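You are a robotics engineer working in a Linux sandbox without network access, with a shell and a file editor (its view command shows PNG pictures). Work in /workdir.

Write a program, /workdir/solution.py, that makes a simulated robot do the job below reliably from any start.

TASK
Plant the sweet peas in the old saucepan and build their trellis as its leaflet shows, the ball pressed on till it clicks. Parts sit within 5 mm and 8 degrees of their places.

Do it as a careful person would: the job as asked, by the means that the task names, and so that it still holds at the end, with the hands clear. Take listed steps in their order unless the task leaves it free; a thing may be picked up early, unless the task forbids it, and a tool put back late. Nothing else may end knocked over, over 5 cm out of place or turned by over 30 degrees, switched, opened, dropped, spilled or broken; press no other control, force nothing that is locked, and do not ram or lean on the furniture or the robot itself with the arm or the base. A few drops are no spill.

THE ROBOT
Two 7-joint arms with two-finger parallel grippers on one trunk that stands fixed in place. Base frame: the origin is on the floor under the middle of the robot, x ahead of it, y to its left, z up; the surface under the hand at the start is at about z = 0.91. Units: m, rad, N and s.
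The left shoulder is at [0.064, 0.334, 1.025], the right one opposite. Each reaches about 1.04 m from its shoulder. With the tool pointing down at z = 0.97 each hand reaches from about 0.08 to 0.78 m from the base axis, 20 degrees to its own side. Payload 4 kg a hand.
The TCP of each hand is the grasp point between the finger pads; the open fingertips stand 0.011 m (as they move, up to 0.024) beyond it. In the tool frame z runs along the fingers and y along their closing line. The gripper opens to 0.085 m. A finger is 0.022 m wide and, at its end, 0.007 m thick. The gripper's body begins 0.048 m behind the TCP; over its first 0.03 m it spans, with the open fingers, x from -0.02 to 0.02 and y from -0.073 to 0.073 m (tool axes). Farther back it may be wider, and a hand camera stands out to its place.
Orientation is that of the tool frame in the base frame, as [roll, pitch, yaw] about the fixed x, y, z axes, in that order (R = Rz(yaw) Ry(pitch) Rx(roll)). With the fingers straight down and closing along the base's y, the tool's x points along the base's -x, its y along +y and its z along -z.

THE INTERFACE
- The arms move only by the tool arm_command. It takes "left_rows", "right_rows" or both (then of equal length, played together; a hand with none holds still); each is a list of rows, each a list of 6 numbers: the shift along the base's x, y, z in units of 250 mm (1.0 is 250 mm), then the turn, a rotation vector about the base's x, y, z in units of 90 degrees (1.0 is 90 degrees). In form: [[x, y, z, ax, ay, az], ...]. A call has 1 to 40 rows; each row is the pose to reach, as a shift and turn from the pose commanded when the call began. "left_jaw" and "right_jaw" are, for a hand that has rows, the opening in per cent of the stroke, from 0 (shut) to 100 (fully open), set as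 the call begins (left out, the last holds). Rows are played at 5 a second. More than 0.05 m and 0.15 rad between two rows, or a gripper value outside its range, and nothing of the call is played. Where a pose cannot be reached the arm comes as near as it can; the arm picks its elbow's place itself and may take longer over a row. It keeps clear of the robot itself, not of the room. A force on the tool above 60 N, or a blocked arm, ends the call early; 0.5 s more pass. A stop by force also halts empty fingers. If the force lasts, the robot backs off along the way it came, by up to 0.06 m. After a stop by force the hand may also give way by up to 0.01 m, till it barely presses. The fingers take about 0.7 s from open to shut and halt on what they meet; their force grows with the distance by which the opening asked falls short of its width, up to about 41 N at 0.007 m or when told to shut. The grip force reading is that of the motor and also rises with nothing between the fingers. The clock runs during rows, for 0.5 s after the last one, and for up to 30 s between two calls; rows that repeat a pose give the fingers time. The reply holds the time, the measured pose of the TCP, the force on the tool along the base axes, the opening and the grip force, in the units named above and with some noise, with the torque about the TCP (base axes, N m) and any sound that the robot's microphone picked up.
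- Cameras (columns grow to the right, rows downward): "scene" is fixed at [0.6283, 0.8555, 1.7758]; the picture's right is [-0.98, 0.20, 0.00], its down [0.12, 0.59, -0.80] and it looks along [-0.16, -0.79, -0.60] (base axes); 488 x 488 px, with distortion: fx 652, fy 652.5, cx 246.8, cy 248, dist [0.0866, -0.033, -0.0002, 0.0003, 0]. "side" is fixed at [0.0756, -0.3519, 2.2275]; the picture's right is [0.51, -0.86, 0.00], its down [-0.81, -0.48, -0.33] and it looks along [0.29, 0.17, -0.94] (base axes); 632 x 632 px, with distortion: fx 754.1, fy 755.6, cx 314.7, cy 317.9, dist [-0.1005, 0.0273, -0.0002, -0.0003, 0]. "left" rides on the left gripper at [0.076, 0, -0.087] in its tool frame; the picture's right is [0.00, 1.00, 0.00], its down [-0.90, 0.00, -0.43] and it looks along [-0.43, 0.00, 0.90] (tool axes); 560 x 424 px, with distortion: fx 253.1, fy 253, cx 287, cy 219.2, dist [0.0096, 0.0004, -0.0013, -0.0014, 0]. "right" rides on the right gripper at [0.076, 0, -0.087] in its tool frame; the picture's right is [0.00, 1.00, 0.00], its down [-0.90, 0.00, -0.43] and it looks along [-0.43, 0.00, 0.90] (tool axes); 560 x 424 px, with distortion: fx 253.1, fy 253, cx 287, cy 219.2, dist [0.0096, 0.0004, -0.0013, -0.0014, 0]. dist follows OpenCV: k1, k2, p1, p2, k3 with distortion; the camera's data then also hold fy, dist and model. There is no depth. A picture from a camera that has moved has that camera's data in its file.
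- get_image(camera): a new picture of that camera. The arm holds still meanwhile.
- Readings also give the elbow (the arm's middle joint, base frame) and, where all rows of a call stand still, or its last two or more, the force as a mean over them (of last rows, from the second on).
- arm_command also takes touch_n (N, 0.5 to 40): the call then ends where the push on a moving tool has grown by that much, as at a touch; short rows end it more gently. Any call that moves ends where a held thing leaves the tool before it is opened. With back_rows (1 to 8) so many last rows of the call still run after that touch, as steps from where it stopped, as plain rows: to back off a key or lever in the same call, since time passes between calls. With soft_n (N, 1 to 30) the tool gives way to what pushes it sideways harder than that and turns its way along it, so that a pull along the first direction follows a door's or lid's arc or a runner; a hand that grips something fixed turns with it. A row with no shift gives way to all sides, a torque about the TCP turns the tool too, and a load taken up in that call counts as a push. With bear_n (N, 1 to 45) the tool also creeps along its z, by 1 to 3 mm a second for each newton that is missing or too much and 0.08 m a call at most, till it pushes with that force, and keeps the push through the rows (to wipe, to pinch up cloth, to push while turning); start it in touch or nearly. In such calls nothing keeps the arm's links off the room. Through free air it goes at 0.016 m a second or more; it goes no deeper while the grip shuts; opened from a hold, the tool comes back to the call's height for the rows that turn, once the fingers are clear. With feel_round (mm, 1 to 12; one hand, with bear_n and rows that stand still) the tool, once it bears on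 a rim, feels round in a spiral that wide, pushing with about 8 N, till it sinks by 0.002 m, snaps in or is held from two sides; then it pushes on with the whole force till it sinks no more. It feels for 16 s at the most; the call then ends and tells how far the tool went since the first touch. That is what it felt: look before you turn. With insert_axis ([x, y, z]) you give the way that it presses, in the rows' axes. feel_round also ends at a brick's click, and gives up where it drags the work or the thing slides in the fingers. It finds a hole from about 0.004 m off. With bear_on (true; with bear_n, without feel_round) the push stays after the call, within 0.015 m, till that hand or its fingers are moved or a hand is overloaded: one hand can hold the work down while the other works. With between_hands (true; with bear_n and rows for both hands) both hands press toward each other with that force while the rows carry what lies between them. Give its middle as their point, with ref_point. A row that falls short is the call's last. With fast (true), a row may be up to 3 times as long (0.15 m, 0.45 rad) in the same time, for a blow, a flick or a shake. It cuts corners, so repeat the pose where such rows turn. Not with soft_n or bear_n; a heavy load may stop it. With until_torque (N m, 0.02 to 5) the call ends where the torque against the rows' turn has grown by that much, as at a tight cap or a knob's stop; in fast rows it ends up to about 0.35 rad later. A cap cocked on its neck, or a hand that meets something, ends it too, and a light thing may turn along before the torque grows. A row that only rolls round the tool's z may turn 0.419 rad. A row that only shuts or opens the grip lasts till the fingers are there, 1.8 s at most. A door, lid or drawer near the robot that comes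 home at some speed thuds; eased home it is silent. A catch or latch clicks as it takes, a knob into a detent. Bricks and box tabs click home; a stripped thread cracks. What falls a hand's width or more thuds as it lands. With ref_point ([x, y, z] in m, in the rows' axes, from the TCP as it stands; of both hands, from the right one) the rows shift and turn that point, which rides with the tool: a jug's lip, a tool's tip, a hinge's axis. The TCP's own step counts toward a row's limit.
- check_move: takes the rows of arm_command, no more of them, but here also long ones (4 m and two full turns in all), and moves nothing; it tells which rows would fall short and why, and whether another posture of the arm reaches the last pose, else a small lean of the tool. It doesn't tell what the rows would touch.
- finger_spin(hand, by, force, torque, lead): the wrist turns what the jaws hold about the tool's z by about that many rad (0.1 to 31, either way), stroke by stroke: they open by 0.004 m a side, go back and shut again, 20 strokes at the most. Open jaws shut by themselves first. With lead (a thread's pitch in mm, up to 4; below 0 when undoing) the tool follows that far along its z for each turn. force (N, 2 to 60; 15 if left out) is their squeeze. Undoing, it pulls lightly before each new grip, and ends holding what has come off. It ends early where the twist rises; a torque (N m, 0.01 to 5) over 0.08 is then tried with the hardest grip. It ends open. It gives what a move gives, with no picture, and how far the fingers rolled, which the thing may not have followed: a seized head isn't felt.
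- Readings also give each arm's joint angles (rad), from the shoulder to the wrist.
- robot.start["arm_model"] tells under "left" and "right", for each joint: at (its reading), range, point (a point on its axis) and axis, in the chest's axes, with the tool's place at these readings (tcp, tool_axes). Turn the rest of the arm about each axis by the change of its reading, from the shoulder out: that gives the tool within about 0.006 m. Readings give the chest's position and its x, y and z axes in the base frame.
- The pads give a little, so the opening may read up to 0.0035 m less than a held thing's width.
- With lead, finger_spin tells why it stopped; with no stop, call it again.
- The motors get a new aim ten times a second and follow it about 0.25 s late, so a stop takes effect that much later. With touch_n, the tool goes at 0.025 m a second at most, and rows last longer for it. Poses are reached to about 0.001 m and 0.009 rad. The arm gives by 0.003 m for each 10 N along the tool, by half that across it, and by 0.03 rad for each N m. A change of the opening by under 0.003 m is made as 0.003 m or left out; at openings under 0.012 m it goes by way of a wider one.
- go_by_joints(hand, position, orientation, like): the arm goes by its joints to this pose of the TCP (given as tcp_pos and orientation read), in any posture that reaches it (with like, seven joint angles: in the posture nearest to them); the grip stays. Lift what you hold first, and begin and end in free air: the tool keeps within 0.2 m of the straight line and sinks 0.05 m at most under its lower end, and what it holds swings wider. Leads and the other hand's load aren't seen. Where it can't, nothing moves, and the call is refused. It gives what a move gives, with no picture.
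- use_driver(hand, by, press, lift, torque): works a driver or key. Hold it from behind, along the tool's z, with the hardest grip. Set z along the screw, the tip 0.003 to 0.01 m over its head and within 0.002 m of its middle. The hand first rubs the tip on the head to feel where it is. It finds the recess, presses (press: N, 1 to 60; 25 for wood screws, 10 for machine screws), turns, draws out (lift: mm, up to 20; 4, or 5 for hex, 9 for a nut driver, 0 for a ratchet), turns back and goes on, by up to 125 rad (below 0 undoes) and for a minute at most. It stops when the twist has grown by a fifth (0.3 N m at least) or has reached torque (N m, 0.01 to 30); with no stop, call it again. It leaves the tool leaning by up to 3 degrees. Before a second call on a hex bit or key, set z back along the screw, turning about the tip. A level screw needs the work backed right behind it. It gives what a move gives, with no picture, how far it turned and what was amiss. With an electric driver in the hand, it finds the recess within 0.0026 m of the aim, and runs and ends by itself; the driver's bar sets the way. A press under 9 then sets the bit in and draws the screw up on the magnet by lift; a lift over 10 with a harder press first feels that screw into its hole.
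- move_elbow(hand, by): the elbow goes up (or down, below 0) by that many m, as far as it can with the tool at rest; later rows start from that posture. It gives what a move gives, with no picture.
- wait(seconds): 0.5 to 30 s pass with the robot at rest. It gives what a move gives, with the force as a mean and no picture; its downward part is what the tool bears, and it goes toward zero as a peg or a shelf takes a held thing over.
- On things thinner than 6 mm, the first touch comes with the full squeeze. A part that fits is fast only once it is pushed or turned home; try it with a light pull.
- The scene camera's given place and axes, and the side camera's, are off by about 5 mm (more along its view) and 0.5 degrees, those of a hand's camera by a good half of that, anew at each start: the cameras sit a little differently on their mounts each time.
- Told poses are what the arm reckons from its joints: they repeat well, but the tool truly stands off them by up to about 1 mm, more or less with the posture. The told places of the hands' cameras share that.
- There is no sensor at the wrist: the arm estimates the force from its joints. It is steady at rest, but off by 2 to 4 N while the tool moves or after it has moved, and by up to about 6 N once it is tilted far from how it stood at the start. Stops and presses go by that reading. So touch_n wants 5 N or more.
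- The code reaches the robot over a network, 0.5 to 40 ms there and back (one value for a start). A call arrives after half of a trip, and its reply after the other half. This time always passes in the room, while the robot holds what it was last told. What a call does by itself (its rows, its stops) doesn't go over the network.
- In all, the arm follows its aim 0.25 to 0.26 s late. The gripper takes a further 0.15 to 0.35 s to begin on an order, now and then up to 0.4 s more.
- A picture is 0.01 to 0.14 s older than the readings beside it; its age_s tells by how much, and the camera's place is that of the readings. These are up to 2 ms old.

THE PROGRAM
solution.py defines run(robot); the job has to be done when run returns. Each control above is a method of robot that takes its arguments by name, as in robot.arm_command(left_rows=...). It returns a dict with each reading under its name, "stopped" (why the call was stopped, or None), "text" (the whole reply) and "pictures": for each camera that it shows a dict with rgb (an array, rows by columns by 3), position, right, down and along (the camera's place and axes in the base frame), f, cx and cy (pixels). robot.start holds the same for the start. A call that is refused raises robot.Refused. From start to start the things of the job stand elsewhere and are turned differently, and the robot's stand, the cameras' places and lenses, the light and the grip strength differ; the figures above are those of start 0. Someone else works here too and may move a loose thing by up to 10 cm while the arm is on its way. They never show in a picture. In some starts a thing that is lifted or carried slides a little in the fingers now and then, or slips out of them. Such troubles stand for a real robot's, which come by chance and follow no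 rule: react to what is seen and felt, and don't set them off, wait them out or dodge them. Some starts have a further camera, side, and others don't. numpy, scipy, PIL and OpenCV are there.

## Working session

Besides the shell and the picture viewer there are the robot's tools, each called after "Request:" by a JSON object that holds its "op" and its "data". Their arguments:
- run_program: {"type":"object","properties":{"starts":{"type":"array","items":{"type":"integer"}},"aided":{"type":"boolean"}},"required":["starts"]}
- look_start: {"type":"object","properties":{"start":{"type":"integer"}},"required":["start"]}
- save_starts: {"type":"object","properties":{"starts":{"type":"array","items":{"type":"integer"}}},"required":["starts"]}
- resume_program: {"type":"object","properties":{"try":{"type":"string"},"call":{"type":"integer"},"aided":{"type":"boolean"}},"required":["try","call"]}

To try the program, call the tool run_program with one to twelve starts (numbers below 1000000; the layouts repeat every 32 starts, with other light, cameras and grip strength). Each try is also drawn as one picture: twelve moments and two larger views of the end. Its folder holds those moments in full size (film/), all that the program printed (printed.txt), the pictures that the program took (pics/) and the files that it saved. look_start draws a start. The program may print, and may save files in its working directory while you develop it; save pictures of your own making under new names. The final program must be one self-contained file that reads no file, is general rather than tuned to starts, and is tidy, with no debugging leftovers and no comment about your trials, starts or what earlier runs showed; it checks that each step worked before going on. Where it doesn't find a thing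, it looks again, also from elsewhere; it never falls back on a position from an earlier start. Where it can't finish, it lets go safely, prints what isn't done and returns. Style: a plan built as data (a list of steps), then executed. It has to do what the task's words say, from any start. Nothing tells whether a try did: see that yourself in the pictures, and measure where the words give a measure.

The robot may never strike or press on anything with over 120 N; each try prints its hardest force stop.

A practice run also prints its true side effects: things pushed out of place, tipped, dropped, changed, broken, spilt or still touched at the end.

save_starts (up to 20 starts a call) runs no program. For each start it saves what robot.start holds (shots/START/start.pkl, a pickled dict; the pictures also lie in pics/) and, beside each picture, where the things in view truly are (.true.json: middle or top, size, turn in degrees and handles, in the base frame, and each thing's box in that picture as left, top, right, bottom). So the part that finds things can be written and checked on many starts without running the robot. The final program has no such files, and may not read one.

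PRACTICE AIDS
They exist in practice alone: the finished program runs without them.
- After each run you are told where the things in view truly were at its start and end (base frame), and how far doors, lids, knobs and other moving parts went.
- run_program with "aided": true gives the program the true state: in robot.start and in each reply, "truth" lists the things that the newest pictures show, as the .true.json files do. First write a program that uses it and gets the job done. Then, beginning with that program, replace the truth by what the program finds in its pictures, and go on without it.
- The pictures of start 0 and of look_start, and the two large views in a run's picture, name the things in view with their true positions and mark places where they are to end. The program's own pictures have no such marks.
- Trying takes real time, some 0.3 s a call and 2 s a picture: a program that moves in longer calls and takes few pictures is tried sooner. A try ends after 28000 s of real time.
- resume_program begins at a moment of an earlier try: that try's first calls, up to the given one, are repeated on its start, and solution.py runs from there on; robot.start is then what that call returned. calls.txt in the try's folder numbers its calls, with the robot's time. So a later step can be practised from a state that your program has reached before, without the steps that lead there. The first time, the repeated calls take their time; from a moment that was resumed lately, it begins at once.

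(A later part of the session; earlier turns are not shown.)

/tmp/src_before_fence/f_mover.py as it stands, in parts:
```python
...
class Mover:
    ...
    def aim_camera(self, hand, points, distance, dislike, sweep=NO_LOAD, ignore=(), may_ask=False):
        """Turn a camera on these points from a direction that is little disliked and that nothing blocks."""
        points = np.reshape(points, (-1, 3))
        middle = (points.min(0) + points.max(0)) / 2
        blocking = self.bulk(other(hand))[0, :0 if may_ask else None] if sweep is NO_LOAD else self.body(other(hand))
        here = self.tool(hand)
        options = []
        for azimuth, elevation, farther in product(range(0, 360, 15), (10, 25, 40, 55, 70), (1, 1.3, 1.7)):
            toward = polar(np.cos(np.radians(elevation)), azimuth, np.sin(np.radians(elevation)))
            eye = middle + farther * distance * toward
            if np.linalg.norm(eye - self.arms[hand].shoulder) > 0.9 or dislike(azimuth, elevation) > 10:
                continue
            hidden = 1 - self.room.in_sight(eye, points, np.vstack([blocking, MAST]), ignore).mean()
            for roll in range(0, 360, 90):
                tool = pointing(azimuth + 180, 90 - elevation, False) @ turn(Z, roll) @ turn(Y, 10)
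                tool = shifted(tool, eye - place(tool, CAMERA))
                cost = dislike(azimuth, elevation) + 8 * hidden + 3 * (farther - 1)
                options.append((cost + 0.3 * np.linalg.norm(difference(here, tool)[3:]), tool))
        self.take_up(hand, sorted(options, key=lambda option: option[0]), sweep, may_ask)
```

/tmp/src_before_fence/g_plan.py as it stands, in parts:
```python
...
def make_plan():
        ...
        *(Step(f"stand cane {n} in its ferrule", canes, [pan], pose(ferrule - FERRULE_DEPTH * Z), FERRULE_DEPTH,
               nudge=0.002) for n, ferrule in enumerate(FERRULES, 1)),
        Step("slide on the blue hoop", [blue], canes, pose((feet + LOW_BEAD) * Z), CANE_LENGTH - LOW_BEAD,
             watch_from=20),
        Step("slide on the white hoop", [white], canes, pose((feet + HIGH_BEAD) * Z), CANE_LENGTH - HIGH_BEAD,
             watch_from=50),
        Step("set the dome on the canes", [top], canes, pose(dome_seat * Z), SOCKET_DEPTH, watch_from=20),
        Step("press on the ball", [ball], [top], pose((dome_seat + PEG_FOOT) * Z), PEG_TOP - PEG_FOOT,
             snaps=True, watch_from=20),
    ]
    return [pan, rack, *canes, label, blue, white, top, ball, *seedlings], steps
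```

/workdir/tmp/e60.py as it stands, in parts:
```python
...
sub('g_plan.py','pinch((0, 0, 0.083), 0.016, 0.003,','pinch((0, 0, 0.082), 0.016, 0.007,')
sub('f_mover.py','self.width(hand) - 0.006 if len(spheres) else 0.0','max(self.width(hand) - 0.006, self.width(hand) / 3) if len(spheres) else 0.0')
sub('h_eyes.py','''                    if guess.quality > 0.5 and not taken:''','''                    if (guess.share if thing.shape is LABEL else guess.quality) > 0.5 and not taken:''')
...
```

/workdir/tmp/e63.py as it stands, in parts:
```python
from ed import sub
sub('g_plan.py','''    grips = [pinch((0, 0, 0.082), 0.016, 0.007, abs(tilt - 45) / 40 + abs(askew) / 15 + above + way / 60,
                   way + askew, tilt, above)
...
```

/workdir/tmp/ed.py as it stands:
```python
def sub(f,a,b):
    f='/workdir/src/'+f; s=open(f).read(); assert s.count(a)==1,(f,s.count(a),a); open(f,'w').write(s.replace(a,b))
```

Request:
{"op": "run_program", "data": {"starts": [452,453,454,455,456,457,458,459,460,461,462,463], "aided": true}}

```text
start 452: the program ran to its end; ended at 570 s after 425 calls; force stops 0; side effects: none; picture: runs/055_start452/film.png
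truly, at the start (base frame, m): old red saucepan middle [0.502, -0.025, 0.962], turned -90.0 degrees; white trellis hoop middle [0.411, -0.374, 0.918], turned 11.0 degrees; sweet pea seedling middle [0.357, -0.02, 0.951], turned -90.0 degrees; blue trellis hoop middle [0.597, 0.168, 0.918], turned -96.0 degrees; sweet pea seedling middle [0.372, -0.155, 0.951], turned 88.0 degrees; beaded cane middle [0.586, -0.364, 1.06], turned -113.0 degrees; sweet pea label middle [0.567, -0.41, 0.962], turned -113.0 degrees; sweet pea seedling middle [0.419, -0.232, 0.951], turned 21.0 degrees; beaded cane middle [0.606, -0.318, 1.06], turned -113.0 degrees; beaded cane middle [0.625, -0.272, 1.06], turned -113.0 degrees; green trellis dome middle [0.382, 0.136, 0.948], turned -90.0 degrees; yellow ball finial middle [0.359, -0.095, 0.925], turned -4.0 degrees; cane rack middle [0.596, -0.341, 0.93], turned -113.0 degrees
truly, at the end (base frame, m): old red saucepan middle [0.502, -0.025, 0.962], turned -90.0 degrees; white trellis hoop middle [0.501, -0.092, 1.156], turned 150.0 degrees; sweet pea seedling middle [0.523, -0.123, 0.991], turned -104.0 degrees; blue trellis hoop middle [0.505, -0.09, 1.083], turned -89.0 degrees; sweet pea seedling middle [0.523, -0.056, 0.991], turned 91.0 degrees; beaded cane middle [0.47, -0.145, 1.07], turned -90.0 degrees; sweet pea label middle [0.438, -0.125, 0.997], turned -90.0 degrees; sweet pea seedling middle [0.463, -0.09, 0.991], turned 49.0 degrees; beaded cane middle [0.47, -0.035, 1.07], turned -60.0 degrees; beaded cane middle [0.566, -0.09, 1.07], turned -90.0 degrees; green trellis dome middle [0.518, -0.09, 1.237], turned -90.0 degrees; yellow ball finial middle [0.502, -0.09, 1.283], turned -140.0 degrees
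All steps are done.

start 453: the program ran to its end; ended at 641 s after 479 calls; force stops 0; side effects: none; picture: runs/055_start453/film.png
truly, at the start (base frame, m): old red saucepan middle [0.452, -0.025, 0.962], turned -90.0 degrees; white trellis hoop middle [0.313, -0.413, 0.918], turned 140.0 degrees; sweet pea seedling middle [0.317, -0.019, 0.951], turned -56.0 degrees; blue trellis hoop middle [0.545, 0.13, 0.918], turned -92.0 degrees; sweet pea seedling middle [0.433, -0.223, 0.951], turned -115.0 degrees; beaded cane middle [0.544, -0.367, 1.06], turned -97.0 degrees; sweet pea label middle [0.538, -0.417, 0.962], turned -97.0 degrees; sweet pea seedling middle [0.279, -0.164, 0.951], turned 176.0 degrees; beaded cane middle [0.55, -0.318, 1.06], turned -97.0 degrees; beaded cane middle [0.556, -0.268, 1.06], turned -97.0 degrees; green trellis dome middle [0.338, 0.099, 0.948], turned -89.0 degrees; yellow ball finial middle [0.453, -0.29, 0.925], turned -161.0 degrees; cane rack middle [0.547, -0.342, 0.93], turned -97.0 degrees
truly, at the end (base frame, m): old red saucepan middle [0.452, -0.025, 0.962], turned -90.0 degrees; white trellis hoop middle [0.454, -0.09, 1.156], turned -90.0 degrees; sweet pea seedling middle [0.472, -0.125, 0.991], turned -80.0 degrees; blue trellis hoop middle [0.456, -0.091, 1.083], turned -90.0 degrees; sweet pea seedling middle [0.471, -0.055, 0.991], turned -90.0 degrees; beaded cane middle [0.42, -0.146, 1.07], turned -46.0 degrees; sweet pea label middle [0.389, -0.126, 0.998], turned -90.0 degrees; sweet pea seedling middle [0.413, -0.091, 0.991], turned 180.0 degrees; beaded cane middle [0.42, -0.035, 1.07], turned -44.0 degrees; beaded cane middle [0.516, -0.09, 1.07], turned -75.0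 degrees; green trellis dome middle [0.444, -0.104, 1.237], turned 150.0 degrees; yellow ball finial middle [0.452, -0.09, 1.283], turned -133.0 degrees
The ball is not where it was; looking for it.
All steps are done.

start 454: the program ran to its end; ended at 855 s after 649 calls; force stops 0; side effects: none; picture: runs/055_start454/film.png
truly, at the start (base frame, m): old red saucepan middle [0.521, -0.037, 0.962], turned -88.0 degrees; white trellis hoop middle [0.435, -0.335, 0.918], turned -87.0 degrees; sweet pea seedling middle [0.357, -0.02, 0.951], turned -90.0 degrees; blue trellis hoop middle [0.604, 0.101, 0.918], turned -105.0 degrees; sweet pea seedling middle [0.677, -0.155, 0.951], turned -80.0 degrees; beaded cane middle [0.581, -0.374, 1.06], turned -94.0 degrees; sweet pea label middle [0.578, -0.424, 0.962], turned -94.0 degrees; sweet pea seedling middle [0.382, -0.104, 0.951], turned 51.0 degrees; beaded cane middle [0.585, -0.324, 1.06], turned -94.0 degrees; beaded cane middle [0.588, -0.274, 1.06], turned -94.0 degrees; green trellis dome middle [0.428, 0.161, 0.948], turned -74.0 degrees; yellow ball finial middle [0.358, -0.451, 0.925], turned 19.0 degrees; cane rack middle [0.583, -0.349, 0.93], turned -94.0 degrees
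truly, at the end (base frame, m): old red saucepan middle [0.521, -0.037, 0.962], turned -88.0 degrees; white trellis hoop middle [0.522, -0.104, 1.156], turned 152.0 degrees; sweet pea seedling middle [0.483, -0.104, 0.991], turned -116.0 degrees; blue trellis hoop middle [0.526, -0.101, 1.083], turned -88.0 degrees; sweet pea seedling middle [0.544, -0.135, 0.991], turned -57.0 degrees; beaded cane middle [0.494, -0.159, 1.07], turned -88.0 degrees; sweet pea label middle [0.461, -0.141, 0.998], turned -89.0 degrees; sweet pea seedling middle [0.542, -0.066, 0.991], turned 48.0 degrees; beaded cane middle [0.489, -0.048, 1.07], turned -43.0 degrees; beaded cane middle [0.587, -0.1, 1.07], turned -75.0 degrees; green trellis dome middle [0.54, -0.101, 1.237], turned -88.0 degrees; yellow ball finial middle [0.524, -0.101, 1.283], turned -164.0 degrees
Step 'press on the ball': the ball has slid in the fingers.
Step 'press on the ball': the ball does not go into its place.
Step 'press on the ball': the ball does not go into its place.
All steps are done.

start 455: the program ran to its end; ended at 629 s after 442 calls; force stops 0; side effects: none; picture: runs/055_start455/film.png
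truly, at the start (base frame, m): old red saucepan middle [0.452, -0.075, 0.962], turned -90.0 degrees; white trellis hoop middle [0.37, -0.473, 0.918], turned -152.0 degrees; sweet pea seedling middle [0.262, -0.102, 0.951], turned 3.0 degrees; blue trellis hoop middle [0.533, 0.095, 0.918], turned -93.0 degrees; sweet pea seedling middle [0.318, -0.198, 0.951], turned 66.0 degrees; beaded cane middle [0.543, -0.433, 1.06], turned -102.0 degrees; sweet pea label middle [0.532, -0.481, 0.962], turned -102.0 degrees; sweet pea seedling middle [0.445, -0.326, 0.951], turned -46.0 degrees; beaded cane middle [0.553, -0.384, 1.06], turned -102.0 degrees; beaded cane middle [0.564, -0.335, 1.06], turned -102.0 degrees; green trellis dome middle [0.365, 0.106, 0.948], turned -103.0 degrees; yellow ball finial middle [0.581, -0.119, 0.925], turned 66.0 degrees; cane rack middle [0.548, -0.408, 0.93], turned -102.0 degrees
truly, at the end (base frame, m): old red saucepan middle [0.452, -0.075, 0.962], turned -90.0 degrees; white trellis hoop middle [0.454, -0.14, 1.156], turned -90.0 degrees; sweet pea seedling middle [0.414, -0.139, 0.991], turned -14.0 degrees; blue trellis hoop middle [0.456, -0.142, 1.083], turned -90.0 degrees; sweet pea seedling middle [0.473, -0.106, 0.991], turned 75.0 degrees; beaded cane middle [0.42, -0.196, 1.07], turned -75.0 degrees; sweet pea label middle [0.388, -0.175, 0.997], turned -91.0 degrees; sweet pea seedling middle [0.472, -0.176, 0.991], turned -20.0 degrees; beaded cane middle [0.42, -0.085, 1.07], turned -60.0 degrees; beaded cane middle [0.516, -0.14, 1.07], turned -91.0 degrees; green trellis dome middle [0.468, -0.14, 1.237], turned -90.0 degrees; yellow ball finial middle [0.452, -0.14, 1.283], turned -168.0 degrees; trellis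 leaflet middle [0.766, -0.11, 1.043], turned -90.0 degrees
All steps are done.

start 456: the program ran to its end; ended at 610 s after 447 calls; force stops 0; side effects: none; picture: runs/055_start456/film.png
truly, at the start (base frame, m): old red saucepan middle [0.502, -0.025, 0.962], turned -90.0 degrees; white trellis hoop middle [0.407, -0.336, 0.918], turned 80.0 degrees; sweet pea seedling middle [0.357, -0.02, 0.951], turned -90.0 degrees; blue trellis hoop middle [0.568, 0.167, 0.918], turned -67.0 degrees; sweet pea seedling middle [0.345, -0.165, 0.951], turned -44.0 degrees; beaded cane middle [0.596, -0.355, 1.06], turned -86.0 degrees; sweet pea label middle [0.599, -0.405, 0.962], turned -86.0 degrees; sweet pea seedling middle [0.639, -0.152, 0.951], turned 47.0 degrees; beaded cane middle [0.592, -0.305, 1.06], turned -86.0 degrees; beaded cane middle [0.589, -0.255, 1.06], turned -86.0 degrees; green trellis dome middle [0.4, 0.087, 0.948], turned -89.0 degrees; yellow ball finial middle [0.354, -0.097, 0.925], turned -170.0 degrees; cane rack middle [0.594, -0.33, 0.93], turned -86.0 degrees
truly, at the end (base frame, m): old red saucepan middle [0.502, -0.025, 0.962], turned -90.0 degrees; white trellis hoop middle [0.501, -0.092, 1.156], turned 150.0 degrees; sweet pea seedling middle [0.523, -0.124, 0.991], turned -112.0 degrees; blue trellis hoop middle [0.504, -0.09, 1.083], turned -90.0 degrees; sweet pea seedling middle [0.463, -0.09, 0.991], turned -45.0 degrees; beaded cane middle [0.47, -0.146, 1.07], turned -60.0 degrees; sweet pea label middle [0.438, -0.126, 0.997], turned -94.0 degrees; sweet pea seedling middle [0.522, -0.056, 0.991], turned 60.0 degrees; beaded cane middle [0.47, -0.035, 1.07], turned -45.0 degrees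; beaded cane middle [0.566, -0.09, 1.07], turned -60.0 degrees; green trellis dome middle [0.518, -0.091, 1.237], turned -90.0 degrees; yellow ball finial middle [0.502, -0.091, 1.283], turned 134.0 degrees
All steps are done.

start 457: the program ran to its end; ended at 609 s after 452 calls; force stops 0; side effects: none; picture: runs/055_start457/film.png
truly, at the start (base frame, m): old red saucepan middle [0.552, -0.028, 0.962], turned -93.0 degrees; white trellis hoop middle [0.4, -0.377, 0.918], turned 38.0 degrees; sweet pea seedling middle [0.342, -0.021, 0.951], turned -107.0 degrees; blue trellis hoop middle [0.603, 0.167, 0.918], turned -90.0 degrees; sweet pea seedling middle [0.373, -0.201, 0.951], turned 26.0 degrees; beaded cane middle [0.582, -0.371, 1.06], turned -82.0 degrees; sweet pea label middle [0.588, -0.42, 0.962], turned -82.0 degrees; sweet pea seedling middle [0.359, -0.115, 0.951], turned 103.0 degrees; beaded cane middle [0.575, -0.321, 1.06], turned -82.0 degrees; beaded cane middle [0.568, -0.272, 1.06], turned -82.0 degrees; green trellis dome middle [0.401, 0.137, 0.948], turned -86.0 degrees; yellow ball finial middle [0.441, -0.236, 0.925], turned 34.0 degrees; trellis leaflet middle [0.816, -0.06, 1.043], turned -90.0 degrees; cane rack middle [0.578, -0.346, 0.93], turned -82.0 degrees; small pink saucer middle [0.652, 0.33, 0.919], turned -90.0 degrees
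truly, at the end (base frame, m): old red saucepan middle [0.552, -0.028, 0.962], turned -93.0 degrees; white trellis hoop middle [0.547, -0.095, 1.156], turned 147.0 degrees; sweet pea seedling middle [0.509, -0.092, 0.991], turned -127.0 degrees; blue trellis hoop middle [0.552, -0.094, 1.083], turned -92.0 degrees; sweet pea seedling middle [0.566, -0.129, 0.991], turned 27.0 degrees; beaded cane middle [0.514, -0.147, 1.07], turned -47.0 degrees; sweet pea label middle [0.482, -0.126, 0.997], turned -94.0 degrees; sweet pea seedling middle [0.569, -0.059, 0.991], turned 96.0 degrees; beaded cane middle [0.519, -0.036, 1.07], turned -49.0 degrees; beaded cane middle [0.612, -0.096, 1.07], turned -48.0 degrees; green trellis dome middle [0.564, -0.094, 1.237], turned -92.0 degrees; yellow ball finial middle [0.548, -0.093, 1.283], turned -130.0 degrees
Step 'slide on the white hoop': the white hoop has slid in the fingers.
All steps are done.

start 458: the program ran to its end; ended at 591 s after 429 calls; force stops 0; side effects: none; picture: runs/055_start458/film.png
truly, at the start (base frame, m): old red saucepan middle [0.502, -0.125, 0.962], turned -90.0 degrees; white trellis hoop middle [0.414, -0.44, 0.918], turned -90.0 degrees; sweet pea seedling middle [0.652, -0.218, 0.951], turned 3.0 degrees; blue trellis hoop middle [0.612, 0.031, 0.918], turned -85.0 degrees; sweet pea seedling middle [0.346, -0.241, 0.951], turned -6.0 degrees; beaded cane middle [0.588, -0.471, 1.06], turned -102.0 degrees; sweet pea label middle [0.577, -0.52, 0.962], turned -102.0 degrees; sweet pea seedling middle [0.355, -0.327, 0.951], turned 26.0 degrees; beaded cane middle [0.598, -0.422, 1.06], turned -102.0 degrees; beaded cane middle [0.609, -0.374, 1.06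], turned -102.0 degrees; green trellis dome middle [0.393, 0.021, 0.948], turned -90.0 degrees; yellow ball finial middle [0.491, -0.556, 0.925], turned 23.0 degrees; cane rack middle [0.593, -0.447, 0.93], turned -102.0 degrees; small pink saucer middle [0.652, 0.23, 0.919], turned -90.0 degrees; trellis leaflet middle [0.813, -0.161, 1.043], turned -90.0 degrees; bare succulent middle [0.772, 0.17, 0.945], turned -90.0 degrees
truly, at the end (base frame, m): old red saucepan middle [0.502, -0.125, 0.962], turned -90.0 degrees; white trellis hoop middle [0.501, -0.188, 1.156], turned 30.0 degrees; sweet pea seedling middle [0.522, -0.156, 0.991], turned 16.0 degrees; blue trellis hoop middle [0.506, -0.191, 1.083], turned -89.0 degrees; sweet pea seedling middle [0.521, -0.224, 0.991], turned -12.0 degrees; beaded cane middle [0.47, -0.246, 1.07], turned -74.0 degrees; sweet pea label middle [0.438, -0.226, 0.997], turned -90.0 degrees; sweet pea seedling middle [0.462, -0.189, 0.991], turned 45.0 degrees; beaded cane middle [0.47, -0.135, 1.07], turned -75.0 degrees; beaded cane middle [0.566, -0.19, 1.07], turned -77.0 degrees; green trellis dome middle [0.518, -0.19, 1.237], turned -90.0 degrees; yellow ball finial middle [0.502, -0.19, 1.283], turned 148.0 degrees
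All steps are done.

start 459: the program ran to its end; ended at 720 s after 477 calls; force stops 0; side effects: none; picture: runs/055_start459/film.png
truly, at the start (base frame, m): old red saucepan middle [0.402, -0.125, 0.962], turned -90.0 degrees; white trellis hoop middle [0.337, -0.485, 0.918], turned -12.0 degrees; sweet pea seedling middle [0.251, -0.115, 0.951], turned -86.0 degrees; blue trellis hoop middle [0.48, 0.048, 0.918], turned -76.0 degrees; sweet pea seedling middle [0.555, -0.248, 0.951], turned 23.0 degrees; beaded cane middle [0.546, -0.431, 1.06], turned -90.0 degrees; sweet pea label middle [0.546, -0.481, 0.962], turned -90.0 degrees; sweet pea seedling middle [0.322, -0.332, 0.951], turned 78.0 degrees; beaded cane middle [0.547, -0.381, 1.06], turned -90.0 degrees; beaded cane middle [0.547, -0.331, 1.06], turned -90.0 degrees; green trellis dome middle [0.296, -0.01, 0.948], turned -92.0 degrees; yellow ball finial middle [0.571, -0.539, 0.925], turned -5.0 degrees; cane rack middle [0.546, -0.406, 0.93], turned -90.0 degrees; trellis leaflet middle [0.716, -0.16, 1.043], turned -90.0 degrees; bare succulent middle [0.672, 0.17, 0.945], turned -90.0 degrees; small pink saucer middle [0.552, 0.23, 0.919], turned -90.0 degrees
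truly, at the end (base frame, m): old red saucepan middle [0.402, -0.125, 0.962], turned -90.0 degrees; white trellis hoop middle [0.401, -0.192, 1.156], turned 150.0 degrees; sweet pea seedling middle [0.362, -0.191, 0.991], turned -99.0 degrees; blue trellis hoop middle [0.405, -0.191, 1.083], turned -90.0 degrees; sweet pea seedling middle [0.423, -0.226, 0.991], turned 19.0 degrees; beaded cane middle [0.37, -0.245, 1.07], turned -60.0 degrees; sweet pea label middle [0.338, -0.226, 0.997], turned -90.0 degrees; sweet pea seedling middle [0.422, -0.155, 0.991], turned 108.0 degrees; beaded cane middle [0.37, -0.135, 1.07], turned -30.0 degrees; beaded cane middle [0.466, -0.19, 1.07], turned -61.0 degrees; green trellis dome middle [0.394, -0.203, 1.237], turned 150.0 degrees; yellow ball finial middle [0.402, -0.189, 1.283], turned -97.0 degrees
All steps are done.

start 460: the program ran to its end; ended at 567 s after 433 calls; force stops 0; side effects: none; picture: runs/055_start460/film.png
truly, at the start (base frame, m): old red saucepan middle [0.452, -0.025, 0.962], turned -90.0 degrees; white trellis hoop middle [0.367, -0.377, 0.918], turned -83.0 degrees; sweet pea seedling middle [0.312, -0.04, 0.951], turned -112.0 degrees; blue trellis hoop middle [0.521, 0.141, 0.918], turned -69.0 degrees; sweet pea seedling middle [0.419, -0.221, 0.951], turned -100.0 degrees; beaded cane middle [0.536, -0.337, 1.06], turned -110.0 degrees; sweet pea label middle [0.519, -0.384, 0.962], turned -110.0 degrees; sweet pea seedling middle [0.283, -0.134, 0.951], turned 1.0 degrees; beaded cane middle [0.553, -0.29, 1.06], turned -110.0 degrees; beaded cane middle [0.57, -0.243, 1.06], turned -110.0 degrees; green trellis dome middle [0.34, 0.129, 0.948],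 turned -84.0 degrees; yellow ball finial middle [0.273, -0.224, 0.925], turned -155.0 degrees; cane rack middle [0.545, -0.314, 0.93], turned -110.0 degrees; trellis leaflet middle [0.764, -0.041, 1.043], turned -90.0 degrees; small pink saucer middle [0.602, 0.33, 0.919], turned -90.0 degrees; bare succulent middle [0.722, 0.27, 0.945], turned -90.0 degrees
truly, at the end (base frame, m): old red saucepan middle [0.452, -0.025, 0.962], turned -90.0 degrees; white trellis hoop middle [0.451, -0.092, 1.156], turned 150.0 degrees; sweet pea seedling middle [0.472, -0.125, 0.991], turned -132.0 degrees; blue trellis hoop middle [0.455, -0.09, 1.083], turned -89.0 degrees; sweet pea seedling middle [0.472, -0.055, 0.991], turned -76.0 degrees; beaded cane middle [0.42, -0.145, 1.07], turned -90.0 degrees; sweet pea label middle [0.389, -0.126, 0.998], turned -91.0 degrees; sweet pea seedling middle [0.413, -0.091, 0.991], turned -1.0 degrees; beaded cane middle [0.42, -0.034, 1.07], turned -47.0 degrees; beaded cane middle [0.516, -0.09, 1.07], turned -90.0 degrees; green trellis dome middle [0.444, -0.104, 1.237], turned 150.0 degrees; yellow ball finial middle [0.452, -0.09, 1.283], turned -138.0 degrees
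Step 'slide on the white hoop': the white hoop has slid in the fingers.
All steps are done.

start 461: the program ran to its end; ended at 626 s after 455 calls; force stops 0; side effects: none; picture: runs/055_start461/film.png
truly, at the start (base frame, m): old red saucepan middle [0.452, -0.025, 0.962], turned -90.0 degrees; white trellis hoop middle [0.337, -0.381, 0.918], turned 130.0 degrees; sweet pea seedling middle [0.318, -0.013, 0.951], turned -100.0 degrees; blue trellis hoop middle [0.571, 0.116, 0.918], turned -92.0 degrees; sweet pea seedling middle [0.589, -0.173, 0.951], turned 146.0 degrees; beaded cane middle [0.539, -0.362, 1.06], turned -100.0 degrees; sweet pea label middle [0.53, -0.411, 0.962], turned -100.0 degrees; sweet pea seedling middle [0.336, -0.23, 0.951], turned 1.0 degrees; beaded cane middle [0.548, -0.313, 1.06], turned -100.0 degrees; beaded cane middle [0.556, -0.263, 1.06], turned -100.0 degrees; green trellis dome middle [0.392, 0.16, 0.948], turned -100.0 degrees; yellow ball finial middle [0.312, -0.137, 0.925], turned -46.0 degrees; cane rack middle [0.543, -0.337, 0.93], turned -100.0 degrees; small pink saucer middle [0.602, 0.33, 0.919], turned -90.0 degrees
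truly, at the end (base frame, m): old red saucepan middle [0.452, -0.025, 0.962], turned -90.0 degrees; white trellis hoop middle [0.455, -0.09, 1.156], turned -90.0 degrees; sweet pea seedling middle [0.473, -0.056, 0.991], turned -107.0 degrees; blue trellis hoop middle [0.456, -0.09, 1.083], turned -90.0 degrees; sweet pea seedling middle [0.473, -0.125, 0.991], turned 163.0 degrees; beaded cane middle [0.42, -0.146, 1.07], turned -72.0 degrees; sweet pea label middle [0.388, -0.126, 0.998], turned -92.0 degrees; sweet pea seedling middle [0.412, -0.09, 0.991], turned 14.0 degrees; beaded cane middle [0.42, -0.035, 1.07], turned -25.0 degrees; beaded cane middle [0.516, -0.09, 1.07], turned -74.0 degrees; green trellis dome middle [0.444, -0.104, 1.237], turned 151.0 degrees; yellow ball finial middle [0.452, -0.09, 1.283], turned -170.0 degrees
Step 'slide on the white hoop': the white hoop has slid in the fingers.
All steps are done.

start 462: the program ran to its end; ended at 660 s after 456 calls; force stops 0; side effects: none; picture: runs/055_start462/film.png
truly, at the start (base frame, m): old red saucepan middle [0.452, -0.025, 0.962], turned -90.0 degrees; white trellis hoop middle [0.312, -0.383, 0.918], turned 114.0 degrees; sweet pea seedling middle [0.629, -0.166, 0.951], turned 164.0 degrees; blue trellis hoop middle [0.557, 0.108, 0.918], turned -106.0 degrees; sweet pea seedling middle [0.322, -0.08, 0.951], turned 98.0 degrees; beaded cane middle [0.477, -0.383, 1.06], turned -93.0 degrees; sweet pea label middle [0.474, -0.433, 0.962], turned -93.0 degrees; sweet pea seedling middle [0.296, -0.222, 0.951], turned 111.0 degrees; beaded cane middle [0.479, -0.333, 1.06], turned -93.0 degrees; beaded cane middle [0.481, -0.283, 1.06], turned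 -93.0 degrees; green trellis dome middle [0.387, 0.154, 0.948], turned -90.0 degrees; yellow ball finial middle [0.363, -0.245, 0.925], turned 38.0 degrees; cane rack middle [0.478, -0.358, 0.93], turned -93.0 degrees; trellis leaflet middle [0.766, -0.06, 1.043], turned -90.0 degrees; small pink saucer middle [0.602, 0.33, 0.919], turned -90.0 degrees; bare succulent middle [0.722, 0.27, 0.945], turned -90.0 degrees
truly, at the end (base frame, m): old red saucepan middle [0.452, -0.025, 0.962], turned -90.0 degrees; white trellis hoop middle [0.454, -0.09, 1.156], turned -90.0 degrees; sweet pea seedling middle [0.471, -0.126, 0.991], turned 172.0 degrees; blue trellis hoop middle [0.457, -0.091, 1.083], turned -90.0 degrees; sweet pea seedling middle [0.472, -0.056, 0.991], turned 91.0 degrees; beaded cane middle [0.42, -0.146, 1.07], turned -60.0 degrees; sweet pea seedling middle [0.411, -0.091, 0.991], turned 123.0 degrees; beaded cane middle [0.42, -0.035, 1.07], turned -9.0 degrees; beaded cane middle [0.516, -0.09, 1.07], turned -60.0 degrees; green trellis dome middle [0.444, -0.103, 1.237], turned 150.0 degrees; yellow ball finial middle [0.452, -0.09, 1.283], turned -173.0 degrees
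All steps are done.

start 463: the program ran to its end; ended at 621 s after 468 calls; force stops 0; side effects: none; picture: runs/055_start463/film.png
truly, at the start (base frame, m): old red saucepan middle [0.476, -0.077, 0.962], turned -91.0 degrees; white trellis hoop middle [0.34, -0.435, 0.918], turned -164.0 degrees; sweet pea seedling middle [0.293, -0.07, 0.951], turned -93.0 degrees; blue trellis hoop middle [0.529, 0.117, 0.918], turned -103.0 degrees; sweet pea seedling middle [0.331, -0.273, 0.951], turned -63.0 degrees; beaded cane middle [0.554, -0.423, 1.06], turned -121.0 degrees; sweet pea label middle [0.528, -0.466, 0.962], turned -121.0 degrees; sweet pea seedling middle [0.614, -0.214, 0.951], turned -168.0 degrees; beaded cane middle [0.579, -0.38, 1.06], turned -121.0 degrees; beaded cane middle [0.605, -0.337, 1.06], turned -121.0 degrees; green trellis dome middle [0.347, 0.06, 0.948], turned -95.0 degrees; yellow ball finial middle [0.265, -0.288, 0.925], turned -99.0 degrees; cane rack middle [0.567, -0.401, 0.93], turned -121.0 degrees; trellis leaflet middle [0.766, -0.11, 1.043], turned -90.0 degrees; small pink saucer middle [0.602, 0.28, 0.919], turned -90.0 degrees; bare succulent middle [0.722, 0.22, 0.945], turned -90.0 degrees
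truly, at the end (base frame, m): old red saucepan middle [0.476, -0.077, 0.962], turned -91.0 degrees; white trellis hoop middle [0.477, -0.142, 1.156], turned -90.0 degrees; sweet pea seedling middle [0.435, -0.141, 0.991], turned -123.0 degrees; blue trellis hoop middle [0.478, -0.142, 1.083], turned -89.0 degrees; sweet pea seedling middle [0.494, -0.177, 0.991], turned -46.0 degrees; beaded cane middle [0.442, -0.198, 1.07], turned -105.0 degrees; sweet pea label middle [0.412, -0.178, 0.998], turned -91.0 degrees; sweet pea seedling middle [0.494, -0.108, 0.991], turned -152.0 degrees; beaded cane middle [0.443, -0.087, 1.07], turned -73.0 degrees; beaded cane middle [0.539, -0.143, 1.07], turned -90.0 degrees; green trellis dome middle [0.491, -0.142, 1.237], turned -90.0 degrees; yellow ball finial middle [0.475, -0.142, 1.283], turned 139.0 degrees
Step 'slide on the white hoop': the white hoop has slid in the fingers.
The ball has slipped out of the fingers.
All steps are done.
```

```bash
cd /workdir; grep "True label\|False label" runs/055_start462/log.txt; grep -v "  fit \|  mates" runs/055_start454/log.txt | awk '/choose ball/{f=1} f{print}' | cut -c1-175 | awk 'NR<48 || NR>120' | head -100
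```

```text
   True label: err[-0.8 0.0 0.3] true z[0.95, 1.045] tilt 0 yaw -92.0 (mine -91.2)
choose ball right aside False leeway 0 w 0.03 tilt 75 az 0 above 0 at [ 0.3762 -0.445   0.925 ]
  #436 t609 r arm jaw=52 p[ 0.4866 -0.1715  1.2907] F[0.2 0.2 0.2] w0.0441 g0  
  #438 t614 r go_  p[ 0.4305 -0.3327  1.1017] F[-0.3  0.3  0.6] w0.0441 g0  qerr 0.30
  #444 t623 r arm touch=8 p[ 0.349  -0.4478  0.9418] F[ 0.4 -0.1  2.4] w0.0441 g0  
  #445 t625 r arm jaw=0 p[ 0.3488 -0.4479  0.9418] F[ 0.4 -0.4  1.6] w0.0304 g23  
  #454 t638 l arm jaw=100 p[0.4573 0.012  1.2828] F[0.9 0.8 0. ] w0.0851 g0  
  grip #457 moved 9.3 mytilt 22 ball: err[-0.2 -0.7 1.6] true z[1.308, 1.351] tilt 6 yaw -151.0 (mine -69.7)
Step 'press on the ball': the ball has slid in the fingers.
  #462 t647 l arm jaw=100 p[0.4427 0.0136 1.3429] F[0.8 0.2 0. ] w0.0851 g0  
  grip #465 moved 2.1 mytilt 3 ball: err[-1.5 -2.1 5.1] true z[1.306, 1.354] tilt 16 yaw -158.0 (mine -72.1)
  grip #468 moved 0.8 mytilt 0 ball: err[-0.9 -1.5 5.3] true z[1.28, 1.328] tilt 14 yaw -157.0 (mine -72.2)
  #470 t653 r arm touch=6 p[ 0.5088 -0.1143  1.299 ] F[0.8 0.1 2.9] w0.0304 g23 stopped in row 7 (right hand): TOUCH 
  #471 t655 r arm touch=6 p[ 0.5099 -0.1139  1.2993] F[0.4 0.6 2.6] w0.0304 g23 stopped in row 6 (right hand): TOUCH 
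  grip #473 moved 0.5 mytilt 1 ball: err[-1.0 -1.2 5.0] true z[1.272, 1.32] tilt 14 yaw -157.0 (mine -72.0)
  grip #477 moved 0.7 mytilt 1 ball: err[-0.9 -0.9 4.8] true z[1.282, 1.329] tilt 14 yaw -157.0 (mine -72.1)
  #479 t661 r arm touch=6 p[ 0.5094 -0.1133  1.2994] F[ 0.6 -0.6  1.8] w0.0304 g23 stopped in row 8 (right hand): TOUCH 
  #480 t662 r arm touch=6 p[ 0.5097 -0.1144  1.2997] F[ 1.1 -1.1  1.9] w0.0304 g23 stopped in row 7 (right hand): TOUCH 
  grip #482 moved 0.6 mytilt 0 ball: err[-1.2 -0.7 4.8] true z[1.272, 1.319] tilt 13 yaw -157.0 (mine -72.1)
  grip #486 moved 1.0 mytilt 0 ball: err[-0.6 -1.1 4.1] true z[1.282, 1.328] tilt 12 yaw -157.0 (mine -72.0)
  grip #489 moved 0.5 mytilt 1 ball: err[-1.0 -0.8 4.9] true z[1.28, 1.327] tilt 12 yaw -157.0 (mine -71.7)
  #491 t669 r arm touch=6 p[ 0.5099 -0.1136  1.2999] F[0.9 1.3 2. ] w0.0304 g23 stopped in row 10 (right hand): TOUCH 
  #492 t671 r arm touch=6 p[ 0.5095 -0.1124  1.2997] F[ 1.5 -0.3  2. ] w0.0304 g23 stopped in row 6 (right hand): TOUCH 
  grip #494 moved 9.2 mytilt 19 ball: err[-0.2 -0.4 2.6] true z[1.273, 1.319] tilt 11 yaw -157.0 (mine -81.0)
  grip #498 moved 0.8 mytilt 1 ball: err[-1.0 -1.3 3.6] true z[1.281, 1.327] tilt 11 yaw -157.0 (mine -70.9)
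  #500 t677 r arm touch=6 p[ 0.5099 -0.1157  1.2995] F[1.  0.6 1.6] w0.0301 g23 stopped in row 9 (right hand): TOUCH 
  #501 t678 r arm touch=6 p[ 0.5095 -0.1156  1.2996] F[0.8 0.3 1.3] w0.0301 g23 stopped in row 7 (right hand): TOUCH 
  grip #503 moved 8.9 mytilt 17 ball: err[-1.4 -1.0 3.0] true z[1.272, 1.318] tilt 10 yaw -157.0 (mine -80.0)
  grip #507 moved 0.4 mytilt 1 ball: err[-0.3 -0.8 3.6] true z[1.281, 1.327] tilt 11 yaw -157.0 (mine -71.2)
  #509 t684 r arm touch=6 p[ 0.5105 -0.1148  1.2999] F[ 0.  -0.7  1.9] w0.0301 g23 stopped in row 9 (right hand): TOUCH 
  #510 t686 r arm touch=6 p[ 0.5111 -0.1146  1.2997] F[-0.7  0.   1.9] w0.0301 g22 stopped in row 6 (right hand): TOUCH 
  grip #512 moved 1.1 mytilt 1 ball: err[-1.0 -1.0 3.6] true z[1.273, 1.318] tilt 10 yaw -157.0 (mine -71.6)
  grip #516 moved 0.2 mytilt 1 ball: err[-0.8 -0.7 3.7] true z[1.282, 1.327] tilt 10 yaw -157.0 (mine -71.1)
  grip #519 moved 0.4 mytilt 1 ball: err[-1.0 -1.1 4.0] true z[1.281, 1.326] tilt 10 yaw -157.0 (mine -71.1)
  #521 t693 r arm touch=6 p[ 0.509  -0.1146  1.2999] F[1.6 1.1 0.8] w0.0301 g23 stopped in row 10 (right hand): TOUCH 
  #522 t694 r arm touch=6 p[ 0.5089 -0.1154  1.2998] F[ 1.9 -0.2  2.1] w0.0301 g22 stopped in row 5 (right hand): TOUCH 
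  grip #524 moved 8.7 mytilt 18 ball: err[-0.8 -0.8 2.4] true z[1.273, 1.318] tilt 9 yaw -157.0 (mine -65.3)
Step 'press on the ball': the ball does not go into its place.
  #529 t699 l arm jaw=100 p[0.4419 0.0136 1.3426] F[0.8 0.2 0.5] w0.0851 g0  
  grip #532 moved 4.4 mytilt 8 ball: err[-0.5 -1.2 3.1] true z[1.306, 1.351] tilt 10 yaw -144.0 (mine -62.2)
  grip #535 moved 4.7 mytilt 11 ball: err[-0.5 -1.5 5.1] true z[1.279, 1.329] tilt 18 yaw -144.0 (mine -67.0)
  #537 t706 r arm touch=6 p[ 0.5138 -0.1165  1.2875] F[1.7 0.5 2.5] w0.0301 g22  
  #538 t709 r arm touch=18 p[ 0.5129 -0.1163  1.2831] F[2.3 1.  2.9] w0.0301 g23 stopped in row 12 (right hand): TOUCH 
  #539 t712 r arm touch=24 p[ 0.5132 -0.1167  1.2828] F[2.3 0.7 2.6] w0.0301 g23 stopped in row 12 (right hand): TOUCH 
  #540 t715 r arm touch=30 p[ 0.5111 -0.1166  1.2825] F[2.7 1.  2.4] w0.0301 g23 stopped in row 14 (right hand): TOUCH 
  grip #542 moved 0.7 mytilt 4 ball: err[-1.2 -2.5 7.0] true z[1.258, 1.312] tilt 32 yaw -146.0 (mine -65.9)
  grip #546 moved 1.9 mytilt 5 ball: err[-1.1 -3.3 6.6] true z[1.278, 1.332] tilt 29 yaw -146.0 (mine -64.2)
  grip #549 moved 1.7 mytilt 3 ball: err[-1.1 -2.5 6.0] true z[1.279, 1.331] tilt 24 yaw -145.0 (mine -62.8)
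```

```bash
cd /workdir/tmp; grep "fit 457_\|fit 465_\|fit 468_" ../runs/055_start454/log.txt | cut -c1-150; python show.py 055_start454 457_measure 468_measure
```

```text
  fit 457_best_of_358: BALL [-0.1 -0.3 -0.1|-3.1 1.5 -1.3] 9/9,52/75
  fit 457_best_of_359: BALL [1.1 1.7 2.2|-0.4 -0.7 0.2] 5/16,11/77
  fit 457_best_of_360: BALL [-1.0 0.7 1.7|0.1 0.3 -0.1] 0/21,2/96
  fit 457_best_of_361: BALL [-0.0 -0.0 0.1|-0.0 -0.0 -0.0] 0/31,1/104
  fit 457_best_of_362: BALL [0.4 0.2 -1.1|0.3 0.0 0.0] 0/39,2/112
  fit 457_best_of_363: BALL [0.5 -1.6 0.0|0.1 -3.9 2.2] 9/9,51/70
  fit 457_best_of_364: BALL [-4.0 -6.1 -1.0|-3.8 2.5 -1.9] 9/10,52/75
  fit 457_best_of_365: BALL [-4.1 -8.2 -1.9|-3.4 -0.7 -0.8] 9/21,52/77
  fit 457_measure_366: BALL [0.3 -0.5 -0.1|0.1 -0.6 0.3] 9/9,51/71; DOME [-0.1 0.1 -0.0|0.0 0.0 0.0] 312/331,430/585
  fit 465_best_of_368: BALL [0.6 1.4 0.9|1.2 -0.6 0.5] 10/12,59/74
  fit 465_best_of_369: BALL [0.2 1.7 6.6|1.0 -0.6 0.5] 10/12,58/75
  fit 465_best_of_370: BALL [-0.1 0.4 1.5|-0.2 -0.6 0.1] 0/17,6/99
  fit 465_best_of_371: BALL [0.2 0.5 -0.3|0.3 0.0 0.1] 0/23,1/106
  fit 465_best_of_372: BALL [0.0 0.0 0.0|0.0 0.0 0.0] 0/35,0/115
  fit 465_best_of_373: BALL [-2.4 -1.8 -0.6|0.5 1.1 -0.1] 0/26,45/73
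  fit 465_best_of_374: BALL [1.8 1.5 0.4|2.3 -3.6 1.4] 9/11,58/73
  fit 465_best_of_375: BALL [-2.5 -1.7 -2.3|-0.1 3.9 -0.7] 9/11,60/75
  fit 465_measure_376: BALL [0.5 0.1 0.2|1.0 -0.9 0.5] 10/12,59/74; DOME [0.1 0.1 -0.1|0.0 0.0 -0.0] 303/337,368/535
  fit 468_best_of_377: BALL [0.1 0.5 -0.4|0.1 -0.0 -0.0] 10/11,58/76
  fit 468_best_of_378: BALL [-0.5 0.6 5.3|-0.5 0.4 -0.3] 10/12,58/76
  fit 468_best_of_379: BALL [-0.5 0.1 0.6|0.1 0.1 -0.0] 0/15,6/102
  fit 468_best_of_380: BALL [-2.3 -1.0 2.8|-0.6 0.4 -0.3] 0/13,2/104
  fit 468_best_of_381: BALL [0.0 -0.0 0.0|-0.0 0.0 -0.0] 0/26,0/114
  fit 468_best_of_382: BALL [1.5 0.8 -0.8|1.9 -4.1 1.6] 10/11,58/75
  fit 468_best_of_383: BALL [-2.1 -2.1 -1.8|0.4 0.2 0.2] 0/25,44/75
  fit 468_best_of_384: BALL [2.1 -0.0 -0.8|0.2 -5.7 1.8] 10/10,52/72
  fit 468_measure_385: BALL [-0.1 -0.3 -0.2|-0.4 0.2 -0.2] 10/11,58/76; DOME [-0.0 -0.0 0.0|-0.0 0.0 -0.0] 219/249,507/689
```

View /workdir/tmp/a.png

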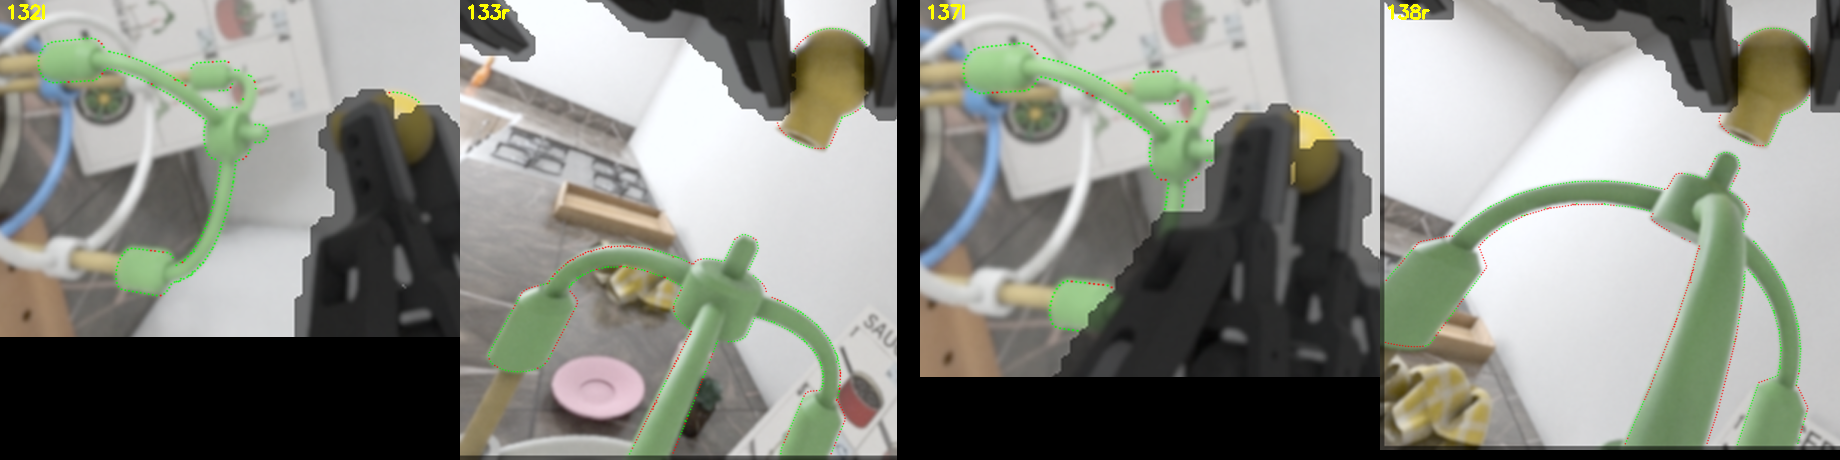

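```bash
cd /workdir/runs; for r in 05[2-5]_*; do [ -f $r/log.txt ] && awk -v r=$r '/choose ball/{c=$8" "$9" "$11" "$12" "$13" "$15" "$17} /measure_.*BALL/{split($0,a,"] "); split(a[2],b,";"); s=b[1]} /grip #.* ball:/{n++; if(n==2||n==1){for(i=1;i<=NF;i++){if($i=="mytilt")m=$(i+1); if($i=="tilt")t=$(i+1)}; o=o" | "s" my "m" true "t}} /touch=6/{if(n)k++} END{print r,c,o,"touches",k}' $r/log.txt; done | cut -c1-150
```

```text
052_start121 w 0.03 60 az 0 0 [  | 32/33,76/82 my 6 true 7 | 21/29,76/83 my 0 true 1 touches 1
052_start147 w 0.03 88 az 0 0 [  | 13/21,68/71 my 3 true 4 | 10/13,64/70 my 1 true 2 touches 1
052_start149 w 0.03 60 az 0 0 [  | 14/17,80/83 my 2 true 5 | 12/16,84/88 my 1 true 4 touches 1
052_start195 w 0.03 88 az 0 0 [  | 13/24,63/76 my 3 true 4 | 8/19,63/77 my 1 true 1 touches 1
052_start224   touches 
052_start289   touches 
052_start291 w 0.03 60 az 0 0 [  | 9/14,70/79 my 1 true 3 | 7/9,64/75 my 1 true 4 touches 1
052_start352   touches 
052_start353 w 0.03 60 az 0 0 [  | 22/29,76/83 my 2 true 5 | 10/16,76/84 my 0 true 4 touches 1
052_start355 w 0.03 88 az 0 0 [  | 23/31,58/68 my 5 true 7 | 21/29,58/73 my 1 true 2 touches 1
052_start384   touches 
052_start387 w 0.03 75 az 0 0 [  | 8/11,57/76 my 2 true 3 | 7/10,55/75 my 2 true 1 touches 1
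053_start224 w 0.03 75 az 0 1 [  | 24/31,61/66 my 1 true 1 | 24/33,64/69 my 0 true 1 touches 1
053_start289 w 0.03 60 az 0 0 [  | 17/19,73/83 my 2 true 6 | 12/14,73/82 my 1 true 5 touches 1
053_start352 w 0.03 75 az 0 1 [  | 21/27,58/64 my 1 true 1 | 19/27,61/66 my 1 true 1 touches 1
053_start384 w 0.03 75 az 0 1 [  | 19/27,66/75 my 2 true 1 | 23/32,67/71 my 0 true 1 touches 1
053_start385 w 0.03 60 az 0 1 [  | 16/16,48/60 my 0 true 1 | 11/12,55/66 my 1 true 1 touches 1
053_start402 w 0.03 75 az 0 0 [  | 20/24,59/81 my 5 true 5 | 16/24,56/84 my 3 true 0 touches 1
053_start405 w 0.03 60 az 0 1 [  | 16/20,56/67 my 1 true 1 | 18/18,59/66 my 0 true 1 touches 1
053_start407 w 0.03 88 az 0 0 [  | 13/16,72/75 my 2 true 4 | 4/13,73/77 my 0 true 3 touches 1
053_start416 w 0.03 75 az 0 1 [  | 30/35,54/64 my 1 true 0 | 24/34,60/64 my 2 true 1 touches 1
053_start417 w 0.03 60 az 0 0 [  | 20/20,76/84 my 0 true 4 | 14/16,71/76 my 0 true 4 touches 1
053_start419 w 0.03 60 az 0 0 [  | 13/17,72/78 my 2 true 3 | 12/14,73/79 my 0 true 1 touches 1
053_start451 w 0.03 88 az 0 0 [  | 10/21,74/83 my 2 true 5 | 7/12,68/83 my 1 true 2 touches 1
054_start289 w 0.03 60 az 0 0 [  | 17/19,74/83 my 3 true 8 | 14/15,70/78 my 1 true 5 touches 1
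054_start416 w 0.03 75 az 0 1 [  | 19/24,60/64 my 3 true 2 | 23/31,61/70 my 1 true 2 touches 1
054_start80 w 0.03 75 az 0 0 [  | 21/27,62/84 my 2 true 1 | 13/16,57/83 my 1 true 3 touches 1
054_start81 w 0.03 60 az 0 0 [  | 6/9,77/80 my 1 true 3 | 4/5,81/85 my 0 true 3 touches 1
054_start82 w 0.03 75 az 0 0 [  | 23/28,57/82 my 1 true 2 | 19/26,55/83 my 2 true 1 touches 1
054_start83 w 0.03 88 az 0 0 [  | 7/13,72/73 my 1 true 3 | 5/8,75/79 my 0 true 2 touches 1
054_start84 w 0.03 75 az 0 0 [  | 16/16,76/86 my 1 true 2 | 13/14,66/83 my 1 true 3 touches 1
054_start85 w 0.03 60 az 0 1 [  | 17/18,58/67 my 1 true 1 | 10/12,54/65 my 0 true 1 touches 1
054_start86 w 0.03 75 az 0 1 [  | 20/24,64/70 my 1 true 1 | 16/24,64/69 my 1 true 1 touches 1
054_start87 w 0.03 88 az 0 0 [  | 10/14,86/90 my 1 true 3 | 6/13,84/89 my 0 true 4 touches 1
054_start90 w 0.03 60 az 0 1 [  | 14/19,50/62 my 1 true 1 | 0/3,55/64 my 2 true 3 touches 1
054_start91 w 0.03 75 az 0 0 [  | 16/17,63/83 my 2 true 4 | 11/16,59/84 my 2 true 2 touches 1
055_start452 w 0.03 60 az 0 0 [  | 33/36,75/79 my 8 true 9 | 24/32,73/79 my 0 true 1 touches 1
055_start453 w 0.03 75 az 0 1 [  | 19/21,52/63 my 6 true 7 | 12/21,59/65 my 1 true 2 touches 1
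055_start454 w 0.03 60 az 0 0 [  | 9/9,51/71 my 22 true 6 | 10/12,59/74 my 3 true 16 touches 26
055_start455 w 0.03 75 az 0 0 [  | 30/36,67/80 my 2 true 2 | 22/22,57/75 my 2 true 1 touches 1
055_start456 w 0.03 88 az 0 0 [  | 67/75,25/32 my 2 true 3 | 67/76,18/20 my 1 true 2 touches 1
055_start457 w 0.03 60 az 0 0 [  | 17/19,73/77 my 2 true 5 | 14/16,79/83 my 0 true 4 touches 1
055_start458 w 0.03 88 az 0 0 [  | 10/11,70/72 my 5 true 8 | 11/11,70/76 my 1 true 5 touches 1
055_start459 w 0.03 75 az 0 0 [  | 13/17,60/83 my 4 true 3 | 3/16,57/83 my 2 true 1 touches 1
055_start460 w 0.03 88 az 0 0 [  | 19/24,63/76 my 2 true 4 | 27/29,60/77 my 1 true 2 touches 1
055_start461 w 0.03 60 az 0 1 [  | 14/14,55/65 my 2 true 0 | 10/10,52/62 my 1 true 2 touches 1
055_start462 w 0.03 75 az 0 0 [  | 10/11,77/83 my 1 true 2 | 0/3,75/84 my 1 true 2 touches 1
055_start463 w 0.03 88 az 0 0 [  | 38/41,64/80 my 13 true 12 | 35/39,63/82 my 1 true 1 touches 1
```

```bash
cd /workdir/tmp; python - <<'E'
from ed import sub
sub('f_mover.py', "product(range(0, 360, 15), (10, 25, 40, 55, 70), (1, 1.3, 1.7))", "product(range(0, 360, 15), range(-5, 71, 15), (1, 1.3, 1.7))")
sub('g_plan.py', "snaps=True, watch_from=20)", "snaps=True, watch_from=-5)")
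E
cd ..; grep "^== dome" runs/055_start454/log.txt runs/055_start462/log.txt runs/055_start456/log.txt; ls runs/055_start454/ | grep state | sort -t_ -k2 -n | tail -4; bash tmp/build.sh dev runs/055_start454/state_435.pkl; sed -n '434,438p' runs/055_start454/calls.txt | cut -c1-80
```

```text
runs/055_start454/log.txt:== dome done at call 435 t 604 cpu 96
runs/055_start462/log.txt:== dome done at call 419 t 609 cpu 100
runs/055_start456/log.txt:== dome done at call 404 t 549 cpu 94
state_395.pkl
state_435.pkl
state_618.pkl
state_647.pkl
434 604.2 s get_image
435 604.2 s get_image
436 608.6 s arm_command
437 611.5 s go_by_joints
438 614.0 s go_by_joints
```

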